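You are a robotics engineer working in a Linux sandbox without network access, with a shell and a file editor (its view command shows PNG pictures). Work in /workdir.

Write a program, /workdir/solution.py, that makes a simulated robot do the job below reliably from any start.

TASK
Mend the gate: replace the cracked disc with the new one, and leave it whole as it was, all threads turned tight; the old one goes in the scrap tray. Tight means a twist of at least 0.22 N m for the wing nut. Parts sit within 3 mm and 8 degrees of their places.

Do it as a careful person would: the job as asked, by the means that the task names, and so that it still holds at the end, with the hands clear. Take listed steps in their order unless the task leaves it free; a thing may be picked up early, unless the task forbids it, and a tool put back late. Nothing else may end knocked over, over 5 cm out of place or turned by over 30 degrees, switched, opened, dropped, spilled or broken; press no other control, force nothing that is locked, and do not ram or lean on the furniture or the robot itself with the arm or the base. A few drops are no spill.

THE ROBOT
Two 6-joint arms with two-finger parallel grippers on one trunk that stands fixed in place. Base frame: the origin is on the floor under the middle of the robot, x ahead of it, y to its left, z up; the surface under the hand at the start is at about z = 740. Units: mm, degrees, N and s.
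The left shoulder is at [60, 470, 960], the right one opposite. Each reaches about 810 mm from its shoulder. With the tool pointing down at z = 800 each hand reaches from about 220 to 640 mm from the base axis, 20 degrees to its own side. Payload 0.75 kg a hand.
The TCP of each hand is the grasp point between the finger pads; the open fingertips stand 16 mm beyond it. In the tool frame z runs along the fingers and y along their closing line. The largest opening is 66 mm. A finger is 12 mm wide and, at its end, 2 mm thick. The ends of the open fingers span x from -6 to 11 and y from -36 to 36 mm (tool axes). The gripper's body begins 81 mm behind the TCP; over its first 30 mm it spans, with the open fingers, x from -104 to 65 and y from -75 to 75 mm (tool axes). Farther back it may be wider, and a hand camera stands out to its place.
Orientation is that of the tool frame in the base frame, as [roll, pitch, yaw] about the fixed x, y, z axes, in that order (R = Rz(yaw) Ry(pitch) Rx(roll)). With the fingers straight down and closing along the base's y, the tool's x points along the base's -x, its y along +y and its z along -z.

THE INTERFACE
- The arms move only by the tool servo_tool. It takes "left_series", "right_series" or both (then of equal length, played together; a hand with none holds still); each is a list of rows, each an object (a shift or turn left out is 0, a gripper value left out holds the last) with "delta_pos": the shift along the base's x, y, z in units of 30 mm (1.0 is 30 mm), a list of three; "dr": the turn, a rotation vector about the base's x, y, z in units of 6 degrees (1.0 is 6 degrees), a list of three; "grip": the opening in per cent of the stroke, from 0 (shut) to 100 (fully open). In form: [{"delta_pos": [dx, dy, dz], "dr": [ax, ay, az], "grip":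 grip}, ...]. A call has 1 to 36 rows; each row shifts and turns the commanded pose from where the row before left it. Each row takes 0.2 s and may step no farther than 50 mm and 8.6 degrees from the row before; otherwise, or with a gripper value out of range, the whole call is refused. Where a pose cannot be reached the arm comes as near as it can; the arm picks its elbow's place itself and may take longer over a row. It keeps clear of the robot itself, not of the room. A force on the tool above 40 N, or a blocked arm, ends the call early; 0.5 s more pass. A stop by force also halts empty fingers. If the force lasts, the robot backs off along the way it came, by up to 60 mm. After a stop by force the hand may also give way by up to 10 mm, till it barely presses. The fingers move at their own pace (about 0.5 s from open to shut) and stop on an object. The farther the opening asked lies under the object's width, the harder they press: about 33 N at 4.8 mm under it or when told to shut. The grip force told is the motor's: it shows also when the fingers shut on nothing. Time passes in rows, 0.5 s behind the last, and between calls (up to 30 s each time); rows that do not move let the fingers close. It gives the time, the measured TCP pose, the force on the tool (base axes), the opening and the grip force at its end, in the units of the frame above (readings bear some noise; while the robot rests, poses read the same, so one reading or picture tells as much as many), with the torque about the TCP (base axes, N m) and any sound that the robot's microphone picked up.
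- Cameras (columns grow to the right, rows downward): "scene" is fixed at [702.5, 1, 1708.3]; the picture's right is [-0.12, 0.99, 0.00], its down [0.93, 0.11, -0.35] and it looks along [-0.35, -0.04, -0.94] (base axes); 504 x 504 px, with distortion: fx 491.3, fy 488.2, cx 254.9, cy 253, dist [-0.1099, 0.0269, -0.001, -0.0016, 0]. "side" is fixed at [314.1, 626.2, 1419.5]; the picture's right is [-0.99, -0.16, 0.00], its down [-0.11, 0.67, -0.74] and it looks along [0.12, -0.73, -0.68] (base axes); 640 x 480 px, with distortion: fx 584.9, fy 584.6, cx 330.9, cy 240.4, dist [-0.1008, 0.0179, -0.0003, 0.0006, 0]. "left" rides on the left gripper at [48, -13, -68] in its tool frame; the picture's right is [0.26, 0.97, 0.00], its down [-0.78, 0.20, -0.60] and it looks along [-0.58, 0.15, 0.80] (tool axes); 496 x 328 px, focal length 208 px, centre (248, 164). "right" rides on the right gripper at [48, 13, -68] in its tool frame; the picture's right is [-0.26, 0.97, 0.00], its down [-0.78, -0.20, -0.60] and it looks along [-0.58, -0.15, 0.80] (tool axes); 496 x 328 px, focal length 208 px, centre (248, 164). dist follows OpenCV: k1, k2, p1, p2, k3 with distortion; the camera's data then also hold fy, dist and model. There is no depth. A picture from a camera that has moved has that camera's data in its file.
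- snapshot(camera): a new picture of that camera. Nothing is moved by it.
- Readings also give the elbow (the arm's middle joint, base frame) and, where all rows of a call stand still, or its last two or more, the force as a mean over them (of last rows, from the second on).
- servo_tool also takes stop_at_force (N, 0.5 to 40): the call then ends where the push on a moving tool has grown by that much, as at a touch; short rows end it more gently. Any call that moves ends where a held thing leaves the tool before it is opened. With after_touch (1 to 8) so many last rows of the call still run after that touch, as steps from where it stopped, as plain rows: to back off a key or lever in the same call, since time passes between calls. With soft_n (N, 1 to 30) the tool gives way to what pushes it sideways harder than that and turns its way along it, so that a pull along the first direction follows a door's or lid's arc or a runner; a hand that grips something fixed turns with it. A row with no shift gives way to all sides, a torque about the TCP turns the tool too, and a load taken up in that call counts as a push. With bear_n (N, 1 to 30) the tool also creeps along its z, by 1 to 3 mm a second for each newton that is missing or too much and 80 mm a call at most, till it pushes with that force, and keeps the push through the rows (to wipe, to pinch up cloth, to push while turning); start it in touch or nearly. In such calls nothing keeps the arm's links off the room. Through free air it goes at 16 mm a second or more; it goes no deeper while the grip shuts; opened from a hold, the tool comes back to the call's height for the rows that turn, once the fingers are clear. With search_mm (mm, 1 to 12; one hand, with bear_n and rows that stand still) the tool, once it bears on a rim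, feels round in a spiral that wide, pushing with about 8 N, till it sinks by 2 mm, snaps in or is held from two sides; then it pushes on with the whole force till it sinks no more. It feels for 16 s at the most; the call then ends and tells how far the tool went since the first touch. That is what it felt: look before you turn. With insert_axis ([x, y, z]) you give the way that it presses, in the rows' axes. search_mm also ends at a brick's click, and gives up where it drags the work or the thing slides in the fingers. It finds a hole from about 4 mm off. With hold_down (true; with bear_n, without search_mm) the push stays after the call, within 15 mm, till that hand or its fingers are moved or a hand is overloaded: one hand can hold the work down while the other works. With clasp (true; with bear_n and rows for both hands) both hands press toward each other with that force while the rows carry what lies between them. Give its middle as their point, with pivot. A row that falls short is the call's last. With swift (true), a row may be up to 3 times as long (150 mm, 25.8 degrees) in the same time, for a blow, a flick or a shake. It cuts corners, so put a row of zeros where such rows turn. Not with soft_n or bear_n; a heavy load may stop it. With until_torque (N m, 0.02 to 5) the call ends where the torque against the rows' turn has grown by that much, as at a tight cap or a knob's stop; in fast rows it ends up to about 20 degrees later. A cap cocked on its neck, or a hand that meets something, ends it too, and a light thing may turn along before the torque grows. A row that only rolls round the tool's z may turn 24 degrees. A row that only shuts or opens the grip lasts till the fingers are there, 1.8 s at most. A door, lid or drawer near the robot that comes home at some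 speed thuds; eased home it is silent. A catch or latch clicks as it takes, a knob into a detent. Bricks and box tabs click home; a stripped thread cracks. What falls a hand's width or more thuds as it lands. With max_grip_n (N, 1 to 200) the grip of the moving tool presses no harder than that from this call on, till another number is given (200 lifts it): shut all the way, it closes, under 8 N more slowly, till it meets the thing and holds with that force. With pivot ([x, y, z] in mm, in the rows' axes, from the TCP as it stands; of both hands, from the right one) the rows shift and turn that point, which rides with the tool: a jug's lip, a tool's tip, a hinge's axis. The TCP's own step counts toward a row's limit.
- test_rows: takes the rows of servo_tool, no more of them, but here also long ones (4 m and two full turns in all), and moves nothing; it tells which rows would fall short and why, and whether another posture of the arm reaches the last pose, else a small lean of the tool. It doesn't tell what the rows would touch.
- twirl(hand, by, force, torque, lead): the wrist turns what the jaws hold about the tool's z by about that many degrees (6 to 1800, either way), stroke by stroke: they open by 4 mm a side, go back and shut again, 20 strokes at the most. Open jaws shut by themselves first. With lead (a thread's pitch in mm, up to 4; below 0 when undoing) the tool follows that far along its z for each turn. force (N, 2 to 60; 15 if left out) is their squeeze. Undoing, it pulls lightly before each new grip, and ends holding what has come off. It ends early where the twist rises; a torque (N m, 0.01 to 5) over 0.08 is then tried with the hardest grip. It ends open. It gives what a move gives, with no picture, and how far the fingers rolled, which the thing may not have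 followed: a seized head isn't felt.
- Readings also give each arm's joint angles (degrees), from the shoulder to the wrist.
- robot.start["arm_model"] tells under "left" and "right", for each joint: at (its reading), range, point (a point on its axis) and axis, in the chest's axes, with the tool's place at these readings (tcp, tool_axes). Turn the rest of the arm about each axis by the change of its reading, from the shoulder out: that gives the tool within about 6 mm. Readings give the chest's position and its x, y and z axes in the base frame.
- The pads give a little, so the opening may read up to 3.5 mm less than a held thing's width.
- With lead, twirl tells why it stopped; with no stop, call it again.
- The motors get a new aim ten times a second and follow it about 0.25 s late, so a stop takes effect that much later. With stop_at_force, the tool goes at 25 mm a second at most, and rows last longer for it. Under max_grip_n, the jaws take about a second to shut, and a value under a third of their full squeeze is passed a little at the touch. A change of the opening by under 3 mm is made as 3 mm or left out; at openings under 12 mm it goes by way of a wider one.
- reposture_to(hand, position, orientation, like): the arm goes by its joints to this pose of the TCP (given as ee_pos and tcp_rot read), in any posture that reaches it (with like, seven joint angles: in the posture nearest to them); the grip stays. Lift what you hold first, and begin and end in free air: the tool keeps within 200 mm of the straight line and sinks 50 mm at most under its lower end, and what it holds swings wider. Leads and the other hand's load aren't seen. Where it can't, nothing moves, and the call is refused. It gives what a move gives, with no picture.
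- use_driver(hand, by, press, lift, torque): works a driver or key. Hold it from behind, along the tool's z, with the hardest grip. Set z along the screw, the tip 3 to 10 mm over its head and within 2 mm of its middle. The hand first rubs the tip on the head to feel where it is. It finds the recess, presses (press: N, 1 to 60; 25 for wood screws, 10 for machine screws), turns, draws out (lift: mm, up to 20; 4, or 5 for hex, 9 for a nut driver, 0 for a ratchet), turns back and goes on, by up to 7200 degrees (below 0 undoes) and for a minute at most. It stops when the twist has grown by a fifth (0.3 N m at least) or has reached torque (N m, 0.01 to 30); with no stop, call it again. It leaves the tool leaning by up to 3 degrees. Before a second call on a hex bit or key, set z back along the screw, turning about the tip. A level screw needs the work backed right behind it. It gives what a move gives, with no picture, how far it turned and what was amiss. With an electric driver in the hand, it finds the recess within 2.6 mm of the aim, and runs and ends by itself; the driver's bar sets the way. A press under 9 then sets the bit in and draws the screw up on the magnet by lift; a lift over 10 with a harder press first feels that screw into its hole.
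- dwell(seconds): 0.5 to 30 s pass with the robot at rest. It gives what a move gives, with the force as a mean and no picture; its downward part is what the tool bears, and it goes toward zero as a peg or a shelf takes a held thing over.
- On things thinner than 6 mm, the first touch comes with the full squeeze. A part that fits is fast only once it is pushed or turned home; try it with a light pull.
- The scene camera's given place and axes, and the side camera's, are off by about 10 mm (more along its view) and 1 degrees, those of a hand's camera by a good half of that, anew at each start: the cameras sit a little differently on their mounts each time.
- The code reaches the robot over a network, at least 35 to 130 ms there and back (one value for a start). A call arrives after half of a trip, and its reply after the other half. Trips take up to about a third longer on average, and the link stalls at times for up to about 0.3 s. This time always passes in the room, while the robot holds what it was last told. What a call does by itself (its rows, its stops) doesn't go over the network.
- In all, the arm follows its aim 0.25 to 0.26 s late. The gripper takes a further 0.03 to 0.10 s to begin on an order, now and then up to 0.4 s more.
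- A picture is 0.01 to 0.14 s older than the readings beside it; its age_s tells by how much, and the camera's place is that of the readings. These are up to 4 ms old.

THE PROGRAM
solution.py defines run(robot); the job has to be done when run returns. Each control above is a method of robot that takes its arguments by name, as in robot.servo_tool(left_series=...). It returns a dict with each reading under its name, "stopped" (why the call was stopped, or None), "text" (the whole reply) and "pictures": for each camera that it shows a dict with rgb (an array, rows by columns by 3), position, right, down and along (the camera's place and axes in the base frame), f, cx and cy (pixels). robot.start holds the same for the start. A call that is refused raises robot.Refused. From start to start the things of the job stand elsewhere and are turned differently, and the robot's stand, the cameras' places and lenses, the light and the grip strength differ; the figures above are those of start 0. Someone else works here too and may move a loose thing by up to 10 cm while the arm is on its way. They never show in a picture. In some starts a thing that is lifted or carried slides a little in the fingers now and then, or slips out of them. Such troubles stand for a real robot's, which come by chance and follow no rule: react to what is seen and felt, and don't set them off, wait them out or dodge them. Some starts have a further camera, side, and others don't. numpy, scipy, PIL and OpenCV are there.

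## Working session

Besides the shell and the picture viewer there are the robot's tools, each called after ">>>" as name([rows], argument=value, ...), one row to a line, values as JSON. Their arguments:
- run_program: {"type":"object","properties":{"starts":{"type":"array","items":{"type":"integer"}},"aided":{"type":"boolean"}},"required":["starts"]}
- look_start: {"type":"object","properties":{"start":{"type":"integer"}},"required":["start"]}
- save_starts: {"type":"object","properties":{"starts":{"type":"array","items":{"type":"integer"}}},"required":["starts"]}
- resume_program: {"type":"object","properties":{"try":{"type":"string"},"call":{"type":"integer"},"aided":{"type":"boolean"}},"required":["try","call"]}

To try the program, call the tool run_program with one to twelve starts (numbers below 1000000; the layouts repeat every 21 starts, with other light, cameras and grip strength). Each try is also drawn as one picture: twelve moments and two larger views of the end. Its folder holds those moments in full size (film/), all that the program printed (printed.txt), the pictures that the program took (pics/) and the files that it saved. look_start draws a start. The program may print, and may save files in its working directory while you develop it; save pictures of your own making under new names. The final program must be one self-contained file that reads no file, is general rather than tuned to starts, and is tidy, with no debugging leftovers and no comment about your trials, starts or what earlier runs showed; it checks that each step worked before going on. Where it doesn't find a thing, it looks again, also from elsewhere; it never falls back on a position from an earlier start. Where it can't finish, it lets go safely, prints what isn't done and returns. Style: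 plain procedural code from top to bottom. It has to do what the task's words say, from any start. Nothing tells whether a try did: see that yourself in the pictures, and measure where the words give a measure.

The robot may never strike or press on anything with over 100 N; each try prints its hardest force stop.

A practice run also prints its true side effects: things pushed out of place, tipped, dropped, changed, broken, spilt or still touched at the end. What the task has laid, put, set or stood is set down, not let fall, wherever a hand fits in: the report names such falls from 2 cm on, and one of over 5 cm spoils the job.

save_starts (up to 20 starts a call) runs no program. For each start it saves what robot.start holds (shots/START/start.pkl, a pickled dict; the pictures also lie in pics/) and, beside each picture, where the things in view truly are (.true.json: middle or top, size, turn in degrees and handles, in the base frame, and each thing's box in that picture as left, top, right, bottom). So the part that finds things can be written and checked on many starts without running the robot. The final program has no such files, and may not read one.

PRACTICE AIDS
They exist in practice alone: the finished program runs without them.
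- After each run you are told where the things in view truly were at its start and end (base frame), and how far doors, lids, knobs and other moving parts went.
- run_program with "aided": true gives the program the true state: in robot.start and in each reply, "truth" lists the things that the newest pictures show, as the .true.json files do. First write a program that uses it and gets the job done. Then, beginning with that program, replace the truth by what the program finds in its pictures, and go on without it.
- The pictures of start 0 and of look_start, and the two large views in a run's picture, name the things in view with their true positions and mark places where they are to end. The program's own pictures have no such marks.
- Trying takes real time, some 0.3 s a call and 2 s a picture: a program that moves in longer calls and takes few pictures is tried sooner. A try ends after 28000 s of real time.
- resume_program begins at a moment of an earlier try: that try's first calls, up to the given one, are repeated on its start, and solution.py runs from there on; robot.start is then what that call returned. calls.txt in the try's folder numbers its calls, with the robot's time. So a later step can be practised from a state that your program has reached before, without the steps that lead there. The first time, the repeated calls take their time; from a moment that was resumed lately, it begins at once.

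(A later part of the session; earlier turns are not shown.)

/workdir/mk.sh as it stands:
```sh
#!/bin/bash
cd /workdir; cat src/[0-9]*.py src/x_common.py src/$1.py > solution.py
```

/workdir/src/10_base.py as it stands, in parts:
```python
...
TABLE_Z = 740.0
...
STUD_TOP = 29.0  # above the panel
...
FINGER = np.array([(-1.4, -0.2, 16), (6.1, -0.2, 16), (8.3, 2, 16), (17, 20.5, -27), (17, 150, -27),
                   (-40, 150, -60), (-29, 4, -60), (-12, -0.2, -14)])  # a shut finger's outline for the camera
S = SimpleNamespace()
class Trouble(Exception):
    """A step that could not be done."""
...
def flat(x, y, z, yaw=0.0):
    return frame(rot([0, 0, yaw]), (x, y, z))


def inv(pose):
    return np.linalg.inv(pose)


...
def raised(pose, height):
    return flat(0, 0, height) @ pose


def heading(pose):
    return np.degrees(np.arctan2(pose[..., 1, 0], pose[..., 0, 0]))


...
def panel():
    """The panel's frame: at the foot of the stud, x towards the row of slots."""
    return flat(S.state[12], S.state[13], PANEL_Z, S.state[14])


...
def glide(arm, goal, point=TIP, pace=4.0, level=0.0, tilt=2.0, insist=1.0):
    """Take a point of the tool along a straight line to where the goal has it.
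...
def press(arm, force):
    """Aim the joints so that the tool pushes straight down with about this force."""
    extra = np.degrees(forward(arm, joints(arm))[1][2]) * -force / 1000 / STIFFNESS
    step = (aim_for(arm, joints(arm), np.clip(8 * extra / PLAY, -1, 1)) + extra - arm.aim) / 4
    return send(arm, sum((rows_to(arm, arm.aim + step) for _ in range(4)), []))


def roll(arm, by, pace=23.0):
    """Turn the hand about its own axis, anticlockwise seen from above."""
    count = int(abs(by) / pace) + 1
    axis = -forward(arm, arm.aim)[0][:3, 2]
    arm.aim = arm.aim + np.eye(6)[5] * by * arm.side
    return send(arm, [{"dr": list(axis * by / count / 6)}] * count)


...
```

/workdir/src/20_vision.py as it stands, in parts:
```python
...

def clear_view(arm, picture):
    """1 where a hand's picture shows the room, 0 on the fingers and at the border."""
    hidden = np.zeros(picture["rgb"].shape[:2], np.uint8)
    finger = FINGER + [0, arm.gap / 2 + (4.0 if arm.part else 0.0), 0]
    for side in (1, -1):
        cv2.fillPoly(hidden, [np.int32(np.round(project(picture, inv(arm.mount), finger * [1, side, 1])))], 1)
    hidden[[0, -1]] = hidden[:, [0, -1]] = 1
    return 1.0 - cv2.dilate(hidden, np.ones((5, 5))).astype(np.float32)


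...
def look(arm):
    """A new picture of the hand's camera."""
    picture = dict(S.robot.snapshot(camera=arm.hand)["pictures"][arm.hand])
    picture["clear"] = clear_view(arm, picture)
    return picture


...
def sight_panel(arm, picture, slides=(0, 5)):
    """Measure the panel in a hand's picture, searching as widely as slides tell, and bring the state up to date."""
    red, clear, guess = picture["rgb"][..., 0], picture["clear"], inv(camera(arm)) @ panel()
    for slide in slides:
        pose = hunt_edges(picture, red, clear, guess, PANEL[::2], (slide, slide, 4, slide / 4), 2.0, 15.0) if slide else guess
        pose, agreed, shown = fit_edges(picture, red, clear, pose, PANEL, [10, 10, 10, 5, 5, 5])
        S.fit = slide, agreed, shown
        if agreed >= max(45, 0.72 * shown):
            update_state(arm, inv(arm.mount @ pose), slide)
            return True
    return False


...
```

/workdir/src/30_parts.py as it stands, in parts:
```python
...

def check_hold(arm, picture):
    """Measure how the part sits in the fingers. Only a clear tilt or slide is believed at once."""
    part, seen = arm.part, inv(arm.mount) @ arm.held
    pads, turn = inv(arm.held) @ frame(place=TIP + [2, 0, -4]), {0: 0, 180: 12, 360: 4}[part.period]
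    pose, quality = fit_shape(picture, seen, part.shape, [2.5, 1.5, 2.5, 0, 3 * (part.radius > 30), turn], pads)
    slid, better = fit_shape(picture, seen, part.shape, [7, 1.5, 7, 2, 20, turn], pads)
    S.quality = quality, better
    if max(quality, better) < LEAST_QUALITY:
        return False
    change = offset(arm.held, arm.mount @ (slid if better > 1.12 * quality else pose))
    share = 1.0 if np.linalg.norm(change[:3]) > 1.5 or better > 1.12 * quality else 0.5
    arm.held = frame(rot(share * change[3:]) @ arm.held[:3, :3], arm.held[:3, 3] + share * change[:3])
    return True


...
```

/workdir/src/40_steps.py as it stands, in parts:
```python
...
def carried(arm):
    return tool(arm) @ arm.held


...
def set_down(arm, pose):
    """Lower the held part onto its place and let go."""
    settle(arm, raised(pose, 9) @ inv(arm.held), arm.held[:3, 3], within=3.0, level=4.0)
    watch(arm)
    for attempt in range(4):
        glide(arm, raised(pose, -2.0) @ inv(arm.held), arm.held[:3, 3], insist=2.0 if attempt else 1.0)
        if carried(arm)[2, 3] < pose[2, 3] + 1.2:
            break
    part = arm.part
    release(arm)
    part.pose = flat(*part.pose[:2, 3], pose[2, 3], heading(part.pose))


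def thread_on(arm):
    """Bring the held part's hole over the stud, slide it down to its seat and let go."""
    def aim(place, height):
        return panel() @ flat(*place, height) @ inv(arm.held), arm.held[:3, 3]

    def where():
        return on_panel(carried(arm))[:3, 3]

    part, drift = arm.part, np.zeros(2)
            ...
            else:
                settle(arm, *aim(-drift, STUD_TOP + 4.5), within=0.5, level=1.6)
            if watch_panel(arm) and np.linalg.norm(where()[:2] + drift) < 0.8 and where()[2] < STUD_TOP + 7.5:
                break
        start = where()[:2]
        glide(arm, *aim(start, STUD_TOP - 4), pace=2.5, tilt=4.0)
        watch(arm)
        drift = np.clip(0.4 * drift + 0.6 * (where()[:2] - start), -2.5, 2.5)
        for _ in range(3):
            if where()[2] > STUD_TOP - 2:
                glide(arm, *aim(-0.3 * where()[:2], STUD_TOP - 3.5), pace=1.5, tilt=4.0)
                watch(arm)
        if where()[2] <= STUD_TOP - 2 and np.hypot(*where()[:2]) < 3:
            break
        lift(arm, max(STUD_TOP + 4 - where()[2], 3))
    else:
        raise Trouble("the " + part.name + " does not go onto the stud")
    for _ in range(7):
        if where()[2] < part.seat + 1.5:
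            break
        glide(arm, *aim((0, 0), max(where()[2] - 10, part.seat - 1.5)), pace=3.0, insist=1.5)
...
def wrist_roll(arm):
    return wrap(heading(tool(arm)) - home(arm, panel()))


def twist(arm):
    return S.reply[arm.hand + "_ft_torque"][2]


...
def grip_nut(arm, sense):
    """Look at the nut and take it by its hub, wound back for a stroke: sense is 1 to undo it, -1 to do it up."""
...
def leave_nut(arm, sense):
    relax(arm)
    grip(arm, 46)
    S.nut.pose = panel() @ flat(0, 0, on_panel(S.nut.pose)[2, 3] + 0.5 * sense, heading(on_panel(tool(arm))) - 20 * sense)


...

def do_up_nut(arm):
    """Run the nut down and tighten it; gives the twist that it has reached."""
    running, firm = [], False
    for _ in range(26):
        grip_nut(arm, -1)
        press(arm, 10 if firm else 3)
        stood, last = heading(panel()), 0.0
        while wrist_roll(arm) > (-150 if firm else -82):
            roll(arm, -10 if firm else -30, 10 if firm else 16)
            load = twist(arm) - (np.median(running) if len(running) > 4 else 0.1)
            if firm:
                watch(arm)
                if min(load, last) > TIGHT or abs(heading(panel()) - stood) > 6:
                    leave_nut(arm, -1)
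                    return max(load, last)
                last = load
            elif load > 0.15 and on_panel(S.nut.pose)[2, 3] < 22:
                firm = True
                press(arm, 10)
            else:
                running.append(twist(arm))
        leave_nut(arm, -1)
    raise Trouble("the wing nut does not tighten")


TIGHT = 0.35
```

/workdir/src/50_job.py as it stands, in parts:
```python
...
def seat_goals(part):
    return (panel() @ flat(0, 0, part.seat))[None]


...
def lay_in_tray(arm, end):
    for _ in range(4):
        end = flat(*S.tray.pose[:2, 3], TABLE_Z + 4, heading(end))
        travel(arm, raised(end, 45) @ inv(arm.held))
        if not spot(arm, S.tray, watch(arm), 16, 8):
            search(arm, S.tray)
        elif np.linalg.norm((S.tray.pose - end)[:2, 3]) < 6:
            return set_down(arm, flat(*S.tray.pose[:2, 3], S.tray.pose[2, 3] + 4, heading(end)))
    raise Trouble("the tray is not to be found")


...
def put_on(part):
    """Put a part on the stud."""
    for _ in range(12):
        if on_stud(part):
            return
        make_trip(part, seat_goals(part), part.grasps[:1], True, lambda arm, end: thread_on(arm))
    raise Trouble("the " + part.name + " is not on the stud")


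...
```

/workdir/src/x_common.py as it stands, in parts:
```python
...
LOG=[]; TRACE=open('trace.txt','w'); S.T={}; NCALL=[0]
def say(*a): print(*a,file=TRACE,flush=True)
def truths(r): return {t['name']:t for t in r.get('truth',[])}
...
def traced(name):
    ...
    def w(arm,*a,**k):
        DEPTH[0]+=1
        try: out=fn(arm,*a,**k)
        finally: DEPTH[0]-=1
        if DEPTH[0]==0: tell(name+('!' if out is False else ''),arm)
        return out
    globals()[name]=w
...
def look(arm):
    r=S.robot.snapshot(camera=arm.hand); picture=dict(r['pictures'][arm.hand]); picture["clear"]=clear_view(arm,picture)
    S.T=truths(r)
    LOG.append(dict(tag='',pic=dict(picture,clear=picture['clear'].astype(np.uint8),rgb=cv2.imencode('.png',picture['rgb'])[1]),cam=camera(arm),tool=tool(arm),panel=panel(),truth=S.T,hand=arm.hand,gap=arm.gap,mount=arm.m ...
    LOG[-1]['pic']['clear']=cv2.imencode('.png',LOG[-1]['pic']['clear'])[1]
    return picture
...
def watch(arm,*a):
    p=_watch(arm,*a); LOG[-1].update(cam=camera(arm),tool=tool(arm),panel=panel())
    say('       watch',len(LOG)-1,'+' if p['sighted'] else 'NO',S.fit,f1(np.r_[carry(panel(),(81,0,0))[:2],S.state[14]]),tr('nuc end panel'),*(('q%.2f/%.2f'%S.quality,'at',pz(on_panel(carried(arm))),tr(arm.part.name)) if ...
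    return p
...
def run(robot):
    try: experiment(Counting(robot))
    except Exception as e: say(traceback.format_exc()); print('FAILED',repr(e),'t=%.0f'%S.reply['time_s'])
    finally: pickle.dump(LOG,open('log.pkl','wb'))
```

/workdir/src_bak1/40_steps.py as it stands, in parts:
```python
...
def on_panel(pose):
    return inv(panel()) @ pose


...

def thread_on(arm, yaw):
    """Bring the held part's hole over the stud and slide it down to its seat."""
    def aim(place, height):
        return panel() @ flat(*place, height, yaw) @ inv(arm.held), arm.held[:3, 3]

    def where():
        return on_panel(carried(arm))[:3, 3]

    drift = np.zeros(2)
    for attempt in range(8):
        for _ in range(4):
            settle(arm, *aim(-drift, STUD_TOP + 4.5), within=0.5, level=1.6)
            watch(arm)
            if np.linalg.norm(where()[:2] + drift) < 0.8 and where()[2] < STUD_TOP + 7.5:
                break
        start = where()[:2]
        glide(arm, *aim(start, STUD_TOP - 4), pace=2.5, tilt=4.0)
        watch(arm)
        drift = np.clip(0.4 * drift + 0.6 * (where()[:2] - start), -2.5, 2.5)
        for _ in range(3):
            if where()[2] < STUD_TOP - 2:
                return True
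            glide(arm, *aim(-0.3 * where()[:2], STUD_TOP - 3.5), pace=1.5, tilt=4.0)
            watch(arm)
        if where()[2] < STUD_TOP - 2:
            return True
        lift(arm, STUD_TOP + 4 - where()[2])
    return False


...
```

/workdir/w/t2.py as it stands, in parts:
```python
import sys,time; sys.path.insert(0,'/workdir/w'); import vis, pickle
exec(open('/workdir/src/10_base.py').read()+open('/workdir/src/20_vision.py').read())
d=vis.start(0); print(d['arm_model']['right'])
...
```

View /workdir/w/m.png

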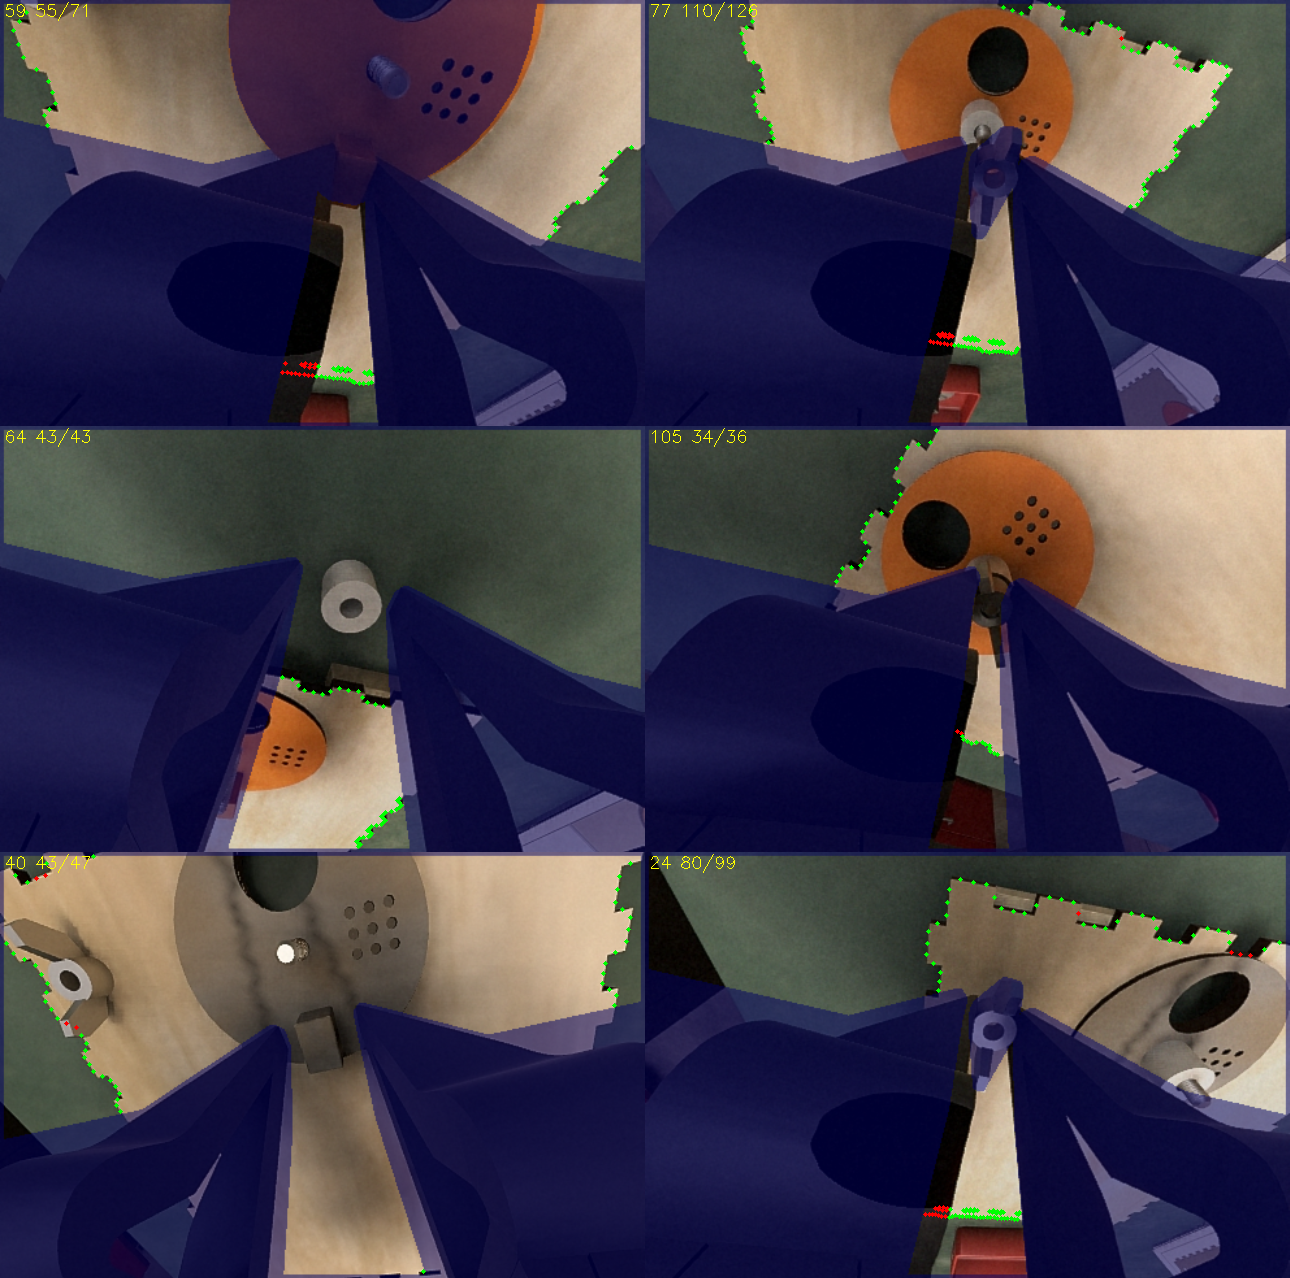

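```bash
cd /workdir && python - <<'E'
p='src/20_vision.py'; s=open(p).read()
s=s.replace('def clear_view(arm, picture):','def clear_view(arm, picture, gap):').replace('finger = FINGER + [0, arm.gap / 2 + (4.0 if arm.part else 0.0), 0]','finger = FINGER + [0, gap / 2, 0]')
s=s.replace('picture["clear"] = clear_view(arm, picture)','picture["clear"] = clear_view(arm, picture, arm.gap)')
s=s.replace('agreed >= max(45, 0.72 * shown)','agreed >= max(42, 0.75 * shown)')
open(p,'w').write(s)
p='src/30_parts.py'; s=open(p).read()
s=s.replace('''        check_hold(arm, picture)
''','''        check_hold(arm, dict(picture, clear=clear_view(arm, picture, arm.gap + 8)))
''')
open(p,'w').write(s)
p='src/x_common.py'; s=open(p).read()
s=s.replace('clear_view(arm,picture)','clear_view(arm,picture,arm.gap)')
s=s.replace("def say(*a): print(*a,file=TRACE,flush=True)","LINES=[]\ndef say(*a): print(*a,file=TRACE,flush=True); LINES.append(' '.join(map(str,a)))")
s=s.replace("    finally: pickle.dump","""    finally:
        print(*['%s=%d'%(k.strip('= '),n) for k,n in ((k,sum(k in l for l in LINES)) for k in ('== make_trip','== search','SLIP','FAIL','== survey','== find_panel','>>>','take False','draw_off False')) if n])
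        pickle.dump""")
open(p,'w').write(s)
p='src/40_steps.py'; s=open(p).read()
s=s.replace('''    for attempt in range(4):
        glide(arm, raised(pose, -2.0) @ inv(arm.held), arm.held[:3, 3], insist=2.0 if attempt else 1.0)
        if carried(arm)[2, 3] < pose[2, 3] + 1.2:
            break
''','''    idle = S.reply[arm.hand + "_wrist_force"][2]
    for attempt in range(4):
        glide(arm, raised(pose, -2.5) @ inv(arm.held), arm.held[:3, 3], insist=2.0 if attempt else 1.0)
        if carried(arm)[2, 3] < pose[2, 3] + 1.2 or S.reply[arm.hand + "_wrist_force"][2] > idle + 6:
            break
''')
s=s.replace('def thread_on(arm):','def thread_on(arm, yaw):').replace('return panel() @ flat(*place, height) @ inv(arm.held)','return panel() @ flat(*place, height, yaw) @ inv(arm.held)')
s=s.replace('''        for _ in range(3):
            if where()[2] > STUD_TOP - 2:
                glide(arm, *aim(-0.3 * where()[:2], STUD_TOP - 3.5), pace=1.5, tilt=4.0)
                watch(arm)
''','''        for push in range(4):
            if where()[2] > STUD_TOP - 2:
                glide(arm, *aim(-0.3 * where()[:2], STUD_TOP - 4 - push), pace=1.5, tilt=4.0, insist=1.0 + push / 3)
                watch(arm)
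''')
s=s.replace('''            return set_down(arm, flat(*S.tray.pose[:2, 3], S.tray.pose[2, 3] + 4, heading(end)))''','')
a=s.index('def do_up_nut')
s=s[:a]+'''def do_up_nut(arm):
    """Run the nut down and tighten it; gives the twist that it has reached."""
    running, firm = [], 0
    for _ in range(26):
        grip_nut(arm, -1)
        near, last = on_panel(S.nut.pose)[2, 3] < 20.5, 0.0
        press(arm, 10 if firm else 5 if near else 3)
        while wrist_roll(arm) > (-150 if firm else -82):
            roll(arm, -8 if firm else -15 if near else -30, 16)
            load = twist(arm) - (np.median(running) if len(running) > 4 else 0.1)
            if firm and (min(load, last) > TIGHT or firm > 9):
                leave_nut(arm, -1)
                return min(load, last)
            if not firm and load > 0.15 and on_panel(S.nut.pose)[2, 3] < 22:
                press(arm, 10)
                firm = 1
            elif firm:
                firm += 1
            else:
                running.append(twist(arm))
            last = load
        leave_nut(arm, -1)
    raise Trouble("the wing nut does not tighten")


TIGHT = 0.33
'''
open(p,'w').write(s)
p='src/50_job.py'; s=open(p).read()
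s=s.replace('set_down(arm, flat(*S.tray.pose[:2, 3], S.tray.pose[2, 3] + 4, heading(end)))','set_down(arm, flat(*S.tray.pose[:2, 3], TABLE_Z + 4, heading(end)))')
s=s.replace('return (panel() @ flat(0, 0, part.seat))[None]','return (panel() @ flat(0, 0, part.seat, 30 * (part is S.nut)))[None]')
s=s.replace('lambda arm, end: thread_on(arm))','lambda arm, end: thread_on(arm, heading(on_panel(end))))')
open(p,'w').write(s)
E
./mk.sh x12
```

```text
(no output)
```

>>> run_program(starts=[1,2,3,5,9,17], aided=true)

```text
start 1: the program ran to its end; ended at 728 s after 661 calls; force stops 0; side effects: none; picture: runs/022_start1/film.png
truly, at the start (base frame, mm): nuc end panel middle [364.0, -39.0, 763.0], turned -89.0 degrees; new disc middle [534.0, 87.0, 749.0], turned -24.0 degrees; spacer middle [363.0, 42.0, 768.0], turned -89.0 degrees; wing nut middle [363.0, 42.0, 786.0], turned -89.0 degrees; cracked disc middle [363.0, 42.0, 766.0], turned -89.0 degrees; scrap top [425.0, -295.0, 744.0], turned -90.0 degrees; scrap tray middle [425.0, -295.0, 755.0], turned -90.0 degrees; entrance gate leaflet middle [747.0, -77.0, 873.0], turned -79.0 degrees
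truly, at the end (base frame, mm): nuc end panel middle [353.0, -20.0, 763.0], turned -89.0 degrees; new disc middle [352.0, 61.0, 766.0], turned -90.0 degrees; spacer middle [352.0, 60.0, 768.0], turned -97.0 degrees; wing nut middle [352.0, 61.0, 786.0], turned -98.0 degrees; cracked disc middle [425.0, -295.0, 753.0], turned -62.0 degrees; scrap top [425.0, -295.0, 744.0], turned -90.0 degrees; honey section middle [320.0, -665.0, 794.0], turned -88.0 degrees; honey section middle [408.0, -669.0, 794.0], turned -91.0 degrees; honey section middle [496.0, -665.0, 794.0], turned -89.0 degrees; scrap tray middle [425.0, -295.0, 755.0], turned -90.0 degrees; honey section middle [584.0, -669.0, 794.0], turned -92.0 degrees
twist 0.44
make_trip=11 search=1 FAIL=1 survey=1 find_panel=5

start 2: the program ran to its end; ended at 705 s after 641 calls; force stops 0; side effects: none; picture: runs/022_start2/film.png
truly, at the start (base frame, mm): nuc end panel middle [347.0, -119.0, 763.0], turned -100.0 degrees; new disc middle [471.0, 100.0, 749.0], turned -4.0 degrees; spacer middle [361.0, -40.0, 768.0], turned -100.0 degrees; wing nut middle [361.0, -40.0, 786.0], turned -100.0 degrees; cracked disc middle [361.0, -40.0, 766.0], turned -100.0 degrees; scrap top [375.0, -345.0, 744.0], turned -90.0 degrees; scrap tray middle [375.0, -345.0, 755.0], turned -90.0 degrees; entrance gate leaflet middle [707.0, -145.0, 873.0], turned -102.0 degrees
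truly, at the end (base frame, mm): nuc end panel middle [345.0, -130.0, 763.0], turned -100.0 degrees; new disc middle [359.0, -51.0, 766.0], turned -100.0 degrees; spacer middle [358.0, -50.0, 768.0], turned -122.0 degrees; wing nut middle [359.0, -50.0, 786.0], turned -106.0 degrees; cracked disc middle [376.0, -346.0, 753.0], turned -91.0 degrees; scrap top [375.0, -345.0, 744.0], turned -90.0 degrees; scrap tray middle [375.0, -345.0, 755.0], turned -90.0 degrees; honey section middle [358.0, -719.0, 794.0], turned -91.0 degrees; honey section middle [270.0, -715.0, 794.0], turned -88.0 degrees; honey section middle [446.0, -715.0, 794.0], turned -89.0 degrees; honey section middle [534.0, -719.0, 794.0], turned -92.0 degrees
twist 0.35000000000000003
make_trip=10 survey=1 find_panel=3

start 3: the program ran to its end; ended at 725 s after 514 calls; force stops 0; side effects: eg disc is still touched; picture: runs/022_start3/film.png
truly, at the start (base frame, mm): nuc end panel middle [441.0, -35.0, 763.0], turned -78.0 degrees; new disc middle [525.0, 226.0, 749.0], turned -111.0 degrees; spacer middle [424.0, 45.0, 768.0], turned -78.0 degrees; wing nut middle [424.0, 45.0, 786.0], turned -78.0 degrees; cracked disc middle [424.0, 45.0, 766.0], turned -78.0 degrees; scrap top [425.0, -295.0, 744.0], turned -90.0 degrees; scrap tray middle [425.0, -295.0, 755.0], turned -90.0 degrees
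truly, at the end (base frame, mm): nuc end panel middle [383.0, -15.0, 763.0], turned -62.0 degrees; new disc middle [378.0, 86.0, 775.0], turned -74.0 degrees; spacer middle [271.0, 46.0, 765.0], turned -62.0 degrees; wing nut middle [398.0, 123.0, 767.0], turned 152.0 degrees; cracked disc middle [427.0, -292.0, 753.0], turned -60.0 degrees; scrap top [425.0, -295.0, 744.0], turned -90.0 degrees; honey section middle [320.0, -665.0, 794.0], turned -88.0 degrees; honey section middle [408.0, -669.0, 794.0], turned -91.0 degrees; scrap tray middle [425.0, -295.0, 755.0], turned -90.0 degrees; honey section middle [496.0, -665.0, 794.0], turned -89.0 degrees; honey section middle [584.0, -669.0, 794.0], turned -92.0 degrees; entrance gate leaflet middle [788.0, -104.0, 873.0], turned -94.0 degrees
FAILED Trouble('the hand does not rise') t=725
make_trip=6 survey=1 find_panel=22 >>>=15

start 5: the program ran to its end; ended at 712 s after 646 calls; force stops 0; side effects: none; picture: runs/022_start5/film.png
truly, at the start (base frame, mm): nuc end panel middle [441.0, 3.0, 763.0], turned -78.0 degrees; new disc middle [397.0, 283.0, 749.0], turned 106.0 degrees; spacer middle [423.0, 82.0, 768.0], turned -78.0 degrees; wing nut middle [423.0, 82.0, 786.0], turned -78.0 degrees; cracked disc middle [423.0, 82.0, 766.0], turned -78.0 degrees; scrap top [425.0, -295.0, 744.0], turned -90.0 degrees; scrap tray middle [425.0, -295.0, 755.0], turned -90.0 degrees
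truly, at the end (base frame, mm): nuc end panel middle [443.0, 0.0, 763.0], turned -79.0 degrees; new disc middle [427.0, 80.0, 766.0], turned -80.0 degrees; spacer middle [428.0, 80.0, 768.0], turned -80.0 degrees; wing nut middle [428.0, 80.0, 786.0], turned 100.0 degrees; cracked disc middle [426.0, -296.0, 753.0], turned -77.0 degrees; scrap top [425.0, -295.0, 744.0], turned -90.0 degrees; honey section middle [320.0, -665.0, 794.0], turned -88.0 degrees; honey section middle [408.0, -669.0, 794.0], turned -91.0 degrees; honey section middle [496.0, -665.0, 794.0], turned -89.0 degrees; scrap tray middle [425.0, -295.0, 755.0], turned -90.0 degrees; honey section middle [584.0, -669.0, 794.0], turned -92.0 degrees
twist 0.35
make_trip=8 survey=1 find_panel=3

start 9: the program ran to its end; ended at 788 s after 704 calls; force stops 0; side effects: none; picture: runs/022_start9/film.png
truly, at the start (base frame, mm): nuc end panel middle [483.0, -158.0, 763.0], turned -88.0 degrees; new disc middle [533.0, 102.0, 749.0], turned 146.0 degrees; spacer middle [481.0, -77.0, 768.0], turned -88.0 degrees; wing nut middle [481.0, -77.0, 786.0], turned -88.0 degrees; cracked disc middle [481.0, -77.0, 766.0], turned -88.0 degrees; scrap top [525.0, -395.0, 744.0], turned -90.0 degrees; scrap tray middle [525.0, -395.0, 755.0], turned -90.0 degrees; entrance gate leaflet middle [762.0, -168.0, 873.0], turned -78.0 degrees
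truly, at the end (base frame, mm): nuc end panel middle [459.0, -181.0, 763.0], turned -84.0 degrees; new disc middle [451.0, -100.0, 766.0], turned -84.0 degrees; spacer middle [451.0, -100.0, 768.0], turned -90.0 degrees; wing nut middle [451.0, -100.0, 786.0], turned -88.0 degrees; cracked disc middle [524.0, -397.0, 753.0], turned -73.0 degrees; scrap top [525.0, -395.0, 744.0], turned -90.0 degrees; scrap tray middle [525.0, -395.0, 755.0], turned -90.0 degrees; honey section middle [420.0, -765.0, 794.0], turned -88.0 degrees; honey section middle [508.0, -769.0, 794.0], turned -91.0 degrees; honey section middle [596.0, -765.0, 794.0], turned -89.0 degrees
twist 0.39
make_trip=10 survey=1 find_panel=3

start 17: the program ran to its end; ended at 358 s after 296 calls; force stops 0; side effects: eg old is still touched; picture: runs/022_start17/film.png
truly, at the start (base frame, mm): nuc end panel middle [429.0, -39.0, 763.0], turned -70.0 degrees; new disc middle [671.0, 187.0, 749.0], turned -59.0 degrees; spacer middle [401.0, 37.0, 768.0], turned -70.0 degrees; wing nut middle [401.0, 37.0, 786.0], turned -70.0 degrees; cracked disc middle [401.0, 37.0, 766.0], turned -70.0 degrees; scrap top [425.0, -295.0, 744.0], turned -90.0 degrees; scrap tray middle [425.0, -295.0, 755.0], turned -90.0 degrees
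truly, at the end (base frame, mm): nuc end panel middle [413.0, -13.0, 763.0], turned -68.0 degrees; new disc middle [671.0, 187.0, 749.0], turned -59.0 degrees; spacer middle [385.0, 153.0, 748.0], turned -68.0 degrees; wing nut middle [450.0, 97.0, 767.0], turned 138.0 degrees; cracked disc middle [246.0, -403.0, 795.0], turned -65.0 degrees; scrap top [425.0, -295.0, 744.0], turned -90.0 degrees; scrap tray middle [425.0, -295.0, 755.0], turned -90.0 degrees; honey section middle [320.0, -665.0, 794.0], turned -88.0 degrees; honey section middle [408.0, -669.0, 794.0], turned -91.0 degrees; honey section middle [496.0, -665.0, 794.0], turned -89.0 degrees; honey section middle [584.0, -669.0, 794.0], turned -92.0 degrees
FAILED Trouble('the tray is not to be found') t=358
make_trip=4 search=4 FAIL=4 survey=1 find_panel=2 >>>=2
```

```bash
cd /workdir && cat > w/t.sh <<'E'
#!/bin/bash
# t.sh run pattern nlines [occurrence]
f=$(ls -d /workdir/runs/$1)/trace.txt
n=$(grep -n -- "$2" $f | sed -n "${4:-1}p" | cut -d: -f1)
sed -n "$((n-${5:-0})),$((n+$3))p" $f | sed 's/tilt \[[^]]*\] //; s/ Tz [-0-9.]*//; s/  */ /g' | cut -c1-${W:-170}
E
chmod +x w/t.sh; w/t.sh 022_start3 "thread_on" 26; grep ">>>" runs/022_start3/trace.txt | sort | uniq -c | cut -c1-250; echo; w/t.sh 022_start17 lay_in_tray 30;  w/t.sh 022_start1 FAIL 10 1 8
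```

```text
== thread_on left
 335 #287 travel l [30.0 -0.7 51.2] yaw 179 gap 10.8 Fz -0.7 part [0.4 -0.6 44.6 -0.2 0.2]
 watch 57 NO (12, 59, 84) [421.5 -21.1 -77.0] TW 431 -18 740 y-77 t0 q0.90/1.08 at [1.7 -0.2 41.0 0.6 5.7] T -1 0 36 y0 t7
== find_panel left
 339 #290 travel l [41.2 -17.8 145.9] yaw -157 gap 10.8 Fz -1.6 part [15.1 -28.6 135.6 24.5 5.6]
 watch 58 + (20, 55, 64) [421.0 -23.5 -77.1] TW 431 -18 740 y-77 t0 q1.04/1.08 at [13.3 -27.2 136.7 24.7 6.0] T 13 -28 131 y24 t8
 344 #293 travel l [43.1 4.7 81.1] yaw 134 gap 10.8 Fz -2.8 part [23.7 25.4 70.9 -45.0 5.5]
 watch 59 + (0, 87, 114) [421.2 -23.0 -77.1] TW 431 -18 740 y-77 t0 q1.08/1.11 at [24.2 25.0 71.1 -44.9 5.6] T 24 27 66 y-46 t7
 348 #296 travel l [25.3 -3.5 46.4] yaw 179 gap 10.8 Fz -2.2 part [-4.0 -2.4 39.4 -0.1 0.8]
 watch 60 NO (12, 62, 92) [421.2 -23.0 -77.1] TW 431 -18 740 y-77 t0 q1.21/1.22 at [-4.0 -2.3 39.5 -0.3 0.8] T -4 -3 39 y-1 t1
== find_panel left
 352 #299 travel l [38.0 -19.4 139.9] yaw -157 gap 10.8 Fz -4.3 part [11.8 -30.4 129.8 24.6 5.6]
 watch 61 + (20, 59, 71) [429.2 -25.3 -77.3] TW 431 -18 740 y-77 t0 q0.98/1.03 at [10.1 -34.9 128.5 24.4 6.2] T 11 -31 125 y24 t7
 356 #302 travel l [36.6 1.6 82.4] yaw 135 gap 10.8 Fz -0.5 part [16.9 22.1 72.2 -44.6 5.6]
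 watch 62 + (0, 86, 112) [425.1 -22.2 -76.7] TW 431 -18 740 y-77 t0 q1.07/1.10 at [19.1 26.6 73.1 -44.3 5.8] T 19 28 67 y-45 t7
 360 #305 travel l [29.2 -2.4 47.2] yaw 179 gap 10.8 Fz -0.1 part [-0.0 -1.3 40.0 -0.2 0.3]
 watch 63 NO (12, 59, 90) [425.1 -22.2 -76.7] TW 431 -18 740 y-77 t0 q1.22/1.21 at [0.0 -1.2 40.1 -0.3 0.3] T -0 -2 40 y-1 t1
== find_panel left
 364 #308 travel l [36.8 -20.9 144.1] yaw -157 gap 10.8 Fz -4.3 part [10.7 -31.8 133.9 24.4 5.8]
 watch 64 + (20, 57, 71) [431.9 -24.0 -76.9] TW 431 -18 740 y-77 t0 q1.03/1.05 at [8.9 -36.3 133.0 24.6 6.2] T 10 -33 129 y24 t7
 369 #311 travel l [38.1 2.2 81.1] yaw 134 gap 10.8 Fz -2.2 part [18.6 22.7 70.8 -44.6 5.8]
 watch 65 + (0, 88, 111) [427.6 -20.7 -76.2] TW 431 -18 740 y-77 t0 q1.08/1.12 at [20.6 27.2 71.8 -44.5 6.2] T 20 28 65 y-46 t8
 372 #314 travel l [29.8 -0.7 50.2] yaw 179 gap 10.8 Fz -0.5 part [0.6 0.5 43.0 -0.1 0.0]
 watch 66 NO (12, 58, 87) [427.6 -20.7 -76.2] TW 431 -18 740 y-77 t0 q1.20/1.18 at [0.6 0.5 43.1 -0.3 0.1] T 1 0 43 y-1 t1
== find_panel left
 377 #317 travel l [37.5 -17.8 144.5] yaw -157 gap 10.8 Fz 2.3 part [11.4 -28.5 134.1 24.2 6.3]
 watch 67 + (20, 59, 73) [427.3 -19.8 -76.1] TW 431 -18 740 y-77 t0 q1.01/1.04 at [11.5 -29.2 133.8 24.0 6.1] T 11 -29 129 y23 t7
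      1    >>>  None | left hand out of reach, approached as far as the arm can: row 1 (row 1: joint 2 at its end (1 is at the shoulder); short by 26.0 mm and 3.0 degrees)
      1    >>>  None | left hand out of reach, approached as far as the arm can: row 1 (row 1: joint 2 at its end (1 is at the shoulder); short by 45.0 mm and 2.0 degrees)
      1    >>>  None | left hand out of reach, approached as far as the arm can: row 1 (row 1: joint 2 at its end (1 is at the shoulder); short by 9.0 mm and 1.0 degrees)
      1    >>>  None | left hand out of reach, approached as far as the arm can: row 1 (row 1: the arm can't take that pose from this posture; short by 40.0 mm and 4.0 degrees)
      1    >>>  None | left hand out of reach, approached as far as the arm can: row 1 (row 1: the arm is stretched; short by 23.0 mm and 5.0 degrees)
      1    >>>  None | left hand out of reach, approached as far as the arm can: row 1 (row 1: the arm is stretched; short by 38.0 mm and 6.0 degrees)
      1    >>>  None | left hand out of reach, approached as far as the arm can: row 1 (row 1: the arm is stretched; short by 7.0 mm and 1.0 degrees)
      1    >>>  None | left hand out of reach, approached as far as the arm can: row 1 (row 1: the arm is stretched; short by 8.0 mm and 6.0 degrees)
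      1    >>>  None | left hand out of reach, approached as far as the arm can: row 1 (row 1: the arm would meet the robot's body; short by 43.0 mm and 2.0 degrees)
      1    >>>  None | left hand out of reach, approached as far as the arm can: row 1 (row 1: the arm would meet the robot's body; short by 47.0 mm and 1.0 degrees)
      1    >>>  None | left hand out of reach, approached as far as the arm can: row 15 (row 15: the arm would meet the robot's body; short by 15.0 mm and 0.0 degrees)
      1    >>>  None | left hand out of reach, approached as far as the arm can: row 20 (row 20: the arm would meet the robot's body; short by 7.0 mm and 0.0 degrees)
      1    >>>  None | left hand out of reach, approached as far as the arm can: row 24 (row 24: the arm would meet the robot's body; short by 22.0 mm and 0.0 degrees)
      1    >>>  None | left hand out of reach, approached as far as the arm can: row 3 (row 3: joint 2 at its end (1 is at the shoulder); short by 33.0 mm and 0.0 degrees)
      1    >>>  None | left hand out of reach, approached as far as the arm can: row 8 (row 8: the arm can't take that pose from this posture; short by 9.0 mm and 1.0 degrees)

== lay_in_tray right
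 310 #268 travel r [389.9 -110.4 40.9] yaw -159 gap 10.9 Fz -0.9 part [362.4 -121.0 31.5 21.0 0.4]
 watch 49 NO (5, 0, 0) [396.5 -0.6 -65.9] TW 413 -13 740 y-68 t0 q1.56/1.61 at [362.5 -121.1 31.5 21.0 0.6] T 361 -119 33 y20 t1
 spot scrap tray q0.63 FAIL [361.8 -120.2 -17.0 64.1 0.0] T 347 -95 -17 y-22 t0
== search right scrap tray
 314 #271 travel r [349.1 -128.1 53.2] yaw -149 gap 10.9 Fz -0.9 part [326.3 -142.4 38.2 31.5 11.9]
 watch 50 NO (45, 28, 73) [396.5 -0.6 -65.9] TW 413 -13 740 y-68 t0 q1.62/1.66 at [326.2 -142.4 38.2 31.4 11.9] T 324 -143 31 y31 t12
 scan scrap tray q0.80 None T 347 -95 -17 y-22 t0
 320 #274 travel r [362.6 -151.0 92.7] yaw -88 gap 10.9 Fz -0.5 part [363.5 -178.0 77.8 91.6 11.5]
 watch 51 NO (45, 30, 30) [396.5 -0.6 -65.9] TW 413 -13 740 y-68 t0 q1.64/1.64 at [363.4 -178.0 77.8 91.7 11.2] T 363 -180 70 y91 t12
 scan scrap tray q0.80 None T 347 -95 -17 y-22 t0
 328 #277 travel r [337.3 -106.0 95.2] yaw 152 gap 10.9 Fz -3.3 part [313.5 -93.4 80.2 -28.0 11.6]
 watch 52 NO (45, 10, 95) [396.5 -0.6 -65.9] TW 413 -13 740 y-68 t0 q1.30/1.33 at [313.5 -93.6 80.1 -28.0 11.6] T 312 -91 73 y-29 t12
 scan scrap tray q0.86 [276.9 -163.3 -21.0 67.9 0.0] T 347 -95 -17 y-22 t0
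 335 #280 travel r [304.7 -153.2 41.3] yaw -159 gap 10.9 Fz -0.8 part [277.3 -163.8 31.9 21.1 0.1]
 watch 53 NO (5, 0, 1) [396.5 -0.6 -65.9] TW 413 -13 740 y-68 t0 q1.72/1.76 at [277.4 -163.8 32.0 21.3 0.1] T 277 -163 33 y20 t1
 spot scrap tray q0.50 FAIL [276.9 -163.3 -21.0 67.9 0.0] T 347 -95 -17 y-22 t0
== search right scrap tray
 338 #283 travel r [267.0 -174.3 49.6] yaw -134 gap 10.9 Fz -1.2 part [248.6 -193.9 34.5 46.6 11.6]
 watch 54 + (0, 49, 49) [396.5 0.5 -65.9] TW 413 -13 740 y-68 t0 q1.63/1.64 at [250.3 -193.9 36.4 46.4 11.5] T 249 -196 27 y46 t12
 scan scrap tray q0.92 [351.4 -359.0 -13.3 67.8 0.0] T 347 -95 -17 y-22 t0
 >>> None | right hand out of reach, approached as far as the arm can: row 16 (row 16: the arm would meet the robot's body; short by 14.0 mm and 2.0 degrees)
 345 #286 travel r [368.0 -312.8 49.1] yaw -160 gap 11.5 Fz 0.4 part [340.7 -322.2 38.4 20.0 3.3]
 watch 55 NO (5, 0, 0) [396.5 0.5 -65.9] TW 413 -13 740 y-68 t0 q1.42/1.62 at [339.4 -320.5 37.0 15.9 7.4] T 338 -320 29 y15 t8
 spot scrap tray q0.19 FAIL [351.4 -359.0 -13.3 67.8 0.0] T 347 -95 -17 y-22 t0
== search right scrap tray
 >>> None | right hand out of reach, approached as far as the arm can: row 4 (row 4: the arm would meet the robot's body; short by 12.0 mm and 4.0 degrees)
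 348 #289 travel r [354.4 -282.2 61.4] yaw -154 gap 11.0 Fz 0.9 part [327.4 -291.8 47.2 20.9 11.9]
 watch 56 NO (45, 19, 33) [396.5 0.5 -65.9] TW 413 -13 740 y-68 t0 q1.33/1.64 at [330.3 -291.6 44.7 23.6 17.8] T 328 -292 28 y23 t18
 scan scrap tray q0.98 [405.2 -366.4 -20.2 67.8 0.0] T 347 -95 -17 y-22 t0
 354 #292 travel r [449.8 -290.6 35.8] yaw -173 gap 11.0 Fz 1.4 part [420.0 -295.6 29.8 8.5 6.0]
 watch 44 + (0, 84, 88) [362.0 -31.5 -88.3] TW 363 -37 740 y-89 t0 q1.55/1.52 at [0.2 -0.3 11.5 1.3 1.1] T -0 -1 10 y1 t2
 286 #251 settle r [32.3 0.4 27.1] yaw -179 gap 10.8 Fz -1.0 part [1.1 -0.3 21.4 1.6 0.2]
 watch 45 + (0, 85, 91) [361.8 -31.8 -88.3] TW 363 -37 740 y-89 t0 q1.58/1.58 at [1.0 -0.0 21.4 1.6 0.1] T -0 -1 21 y1 t1
 288 #253 settle r [31.3 2.3 39.5] yaw -179 gap 10.8 Fz -1.6 part [0.3 1.4 33.3 1.9 1.1]
 watch 46 + (0, 90, 97) [361.7 -32.2 -88.3] TW 363 -37 740 y-89 t0 q1.63/1.60 at [-0.3 1.4 33.4 1.9 1.0] T -1 0 32 y2 t2
== lay_in_tray right
 296 #256 travel r [386.4 58.0 37.2] yaw -153 gap 10.8 Fz -1.0 part [359.0 43.3 31.4 28.5 0.1]
 watch 47 NO (5, 0, 0) [361.7 -32.2 -88.3] TW 363 -37 740 y-89 t0 q1.54/1.54 at [359.0 43.4 31.6 28.4 0.4] T 358 43 32 y28 t1
 spot scrap tray q0.67 FAIL [357.0 44.4 -17.0 86.4 0.0] T 340 57 -17 y-1 t0
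== search right scrap tray
 299 #259 travel r [349.7 32.0 50.9] yaw -127 gap 10.8 Fz 0.7 part [332.3 8.3 39.3 54.2 11.5]
 watch 48 NO (45, 28, 73) [361.7 -32.2 -88.3] TW 363 -37 740 y-89 t0 q1.74/1.74 at [332.3 8.3 39.4 54.0 11.7] T 331 7 31 y54 t12
 scan scrap tray q0.80 None T 340 57 -17 y-1 t0
 305 #262 travel r [368.8 16.9 91.7] yaw -67 gap 10.8 Fz -0.5 part [380.5 -10.3 80.5 113.6 11.1]
 watch 49 + (0, 56, 57) [364.3 -31.2 -87.1] TW 363 -37 740 y-89 t0 q1.65/1.63 at [378.8 -13.8 83.8 113.3 11.0] T 381 -12 72 y113 t12
 scan scrap tray q0.80 None T 340 57 -17 y-1 t0
 313 #265 travel r [330.2 40.7 94.6] yaw 172 gap 10.8 Fz -3.1 part [301.0 44.8 83.2 -7.6 11.1]
 watch 50 NO (45, 20, 105) [364.3 -31.2 -87.1] TW 363 -37 740 y-89 t0 q1.54/1.51 at [301.0 44.8 83.2 -7.7 11.0] T 300 48 72 y-7 t12
 scan scrap tray q0.83 [339.7 52.9 -18.2 88.2 0.0] T 340 57 -17 y-1 t0
```

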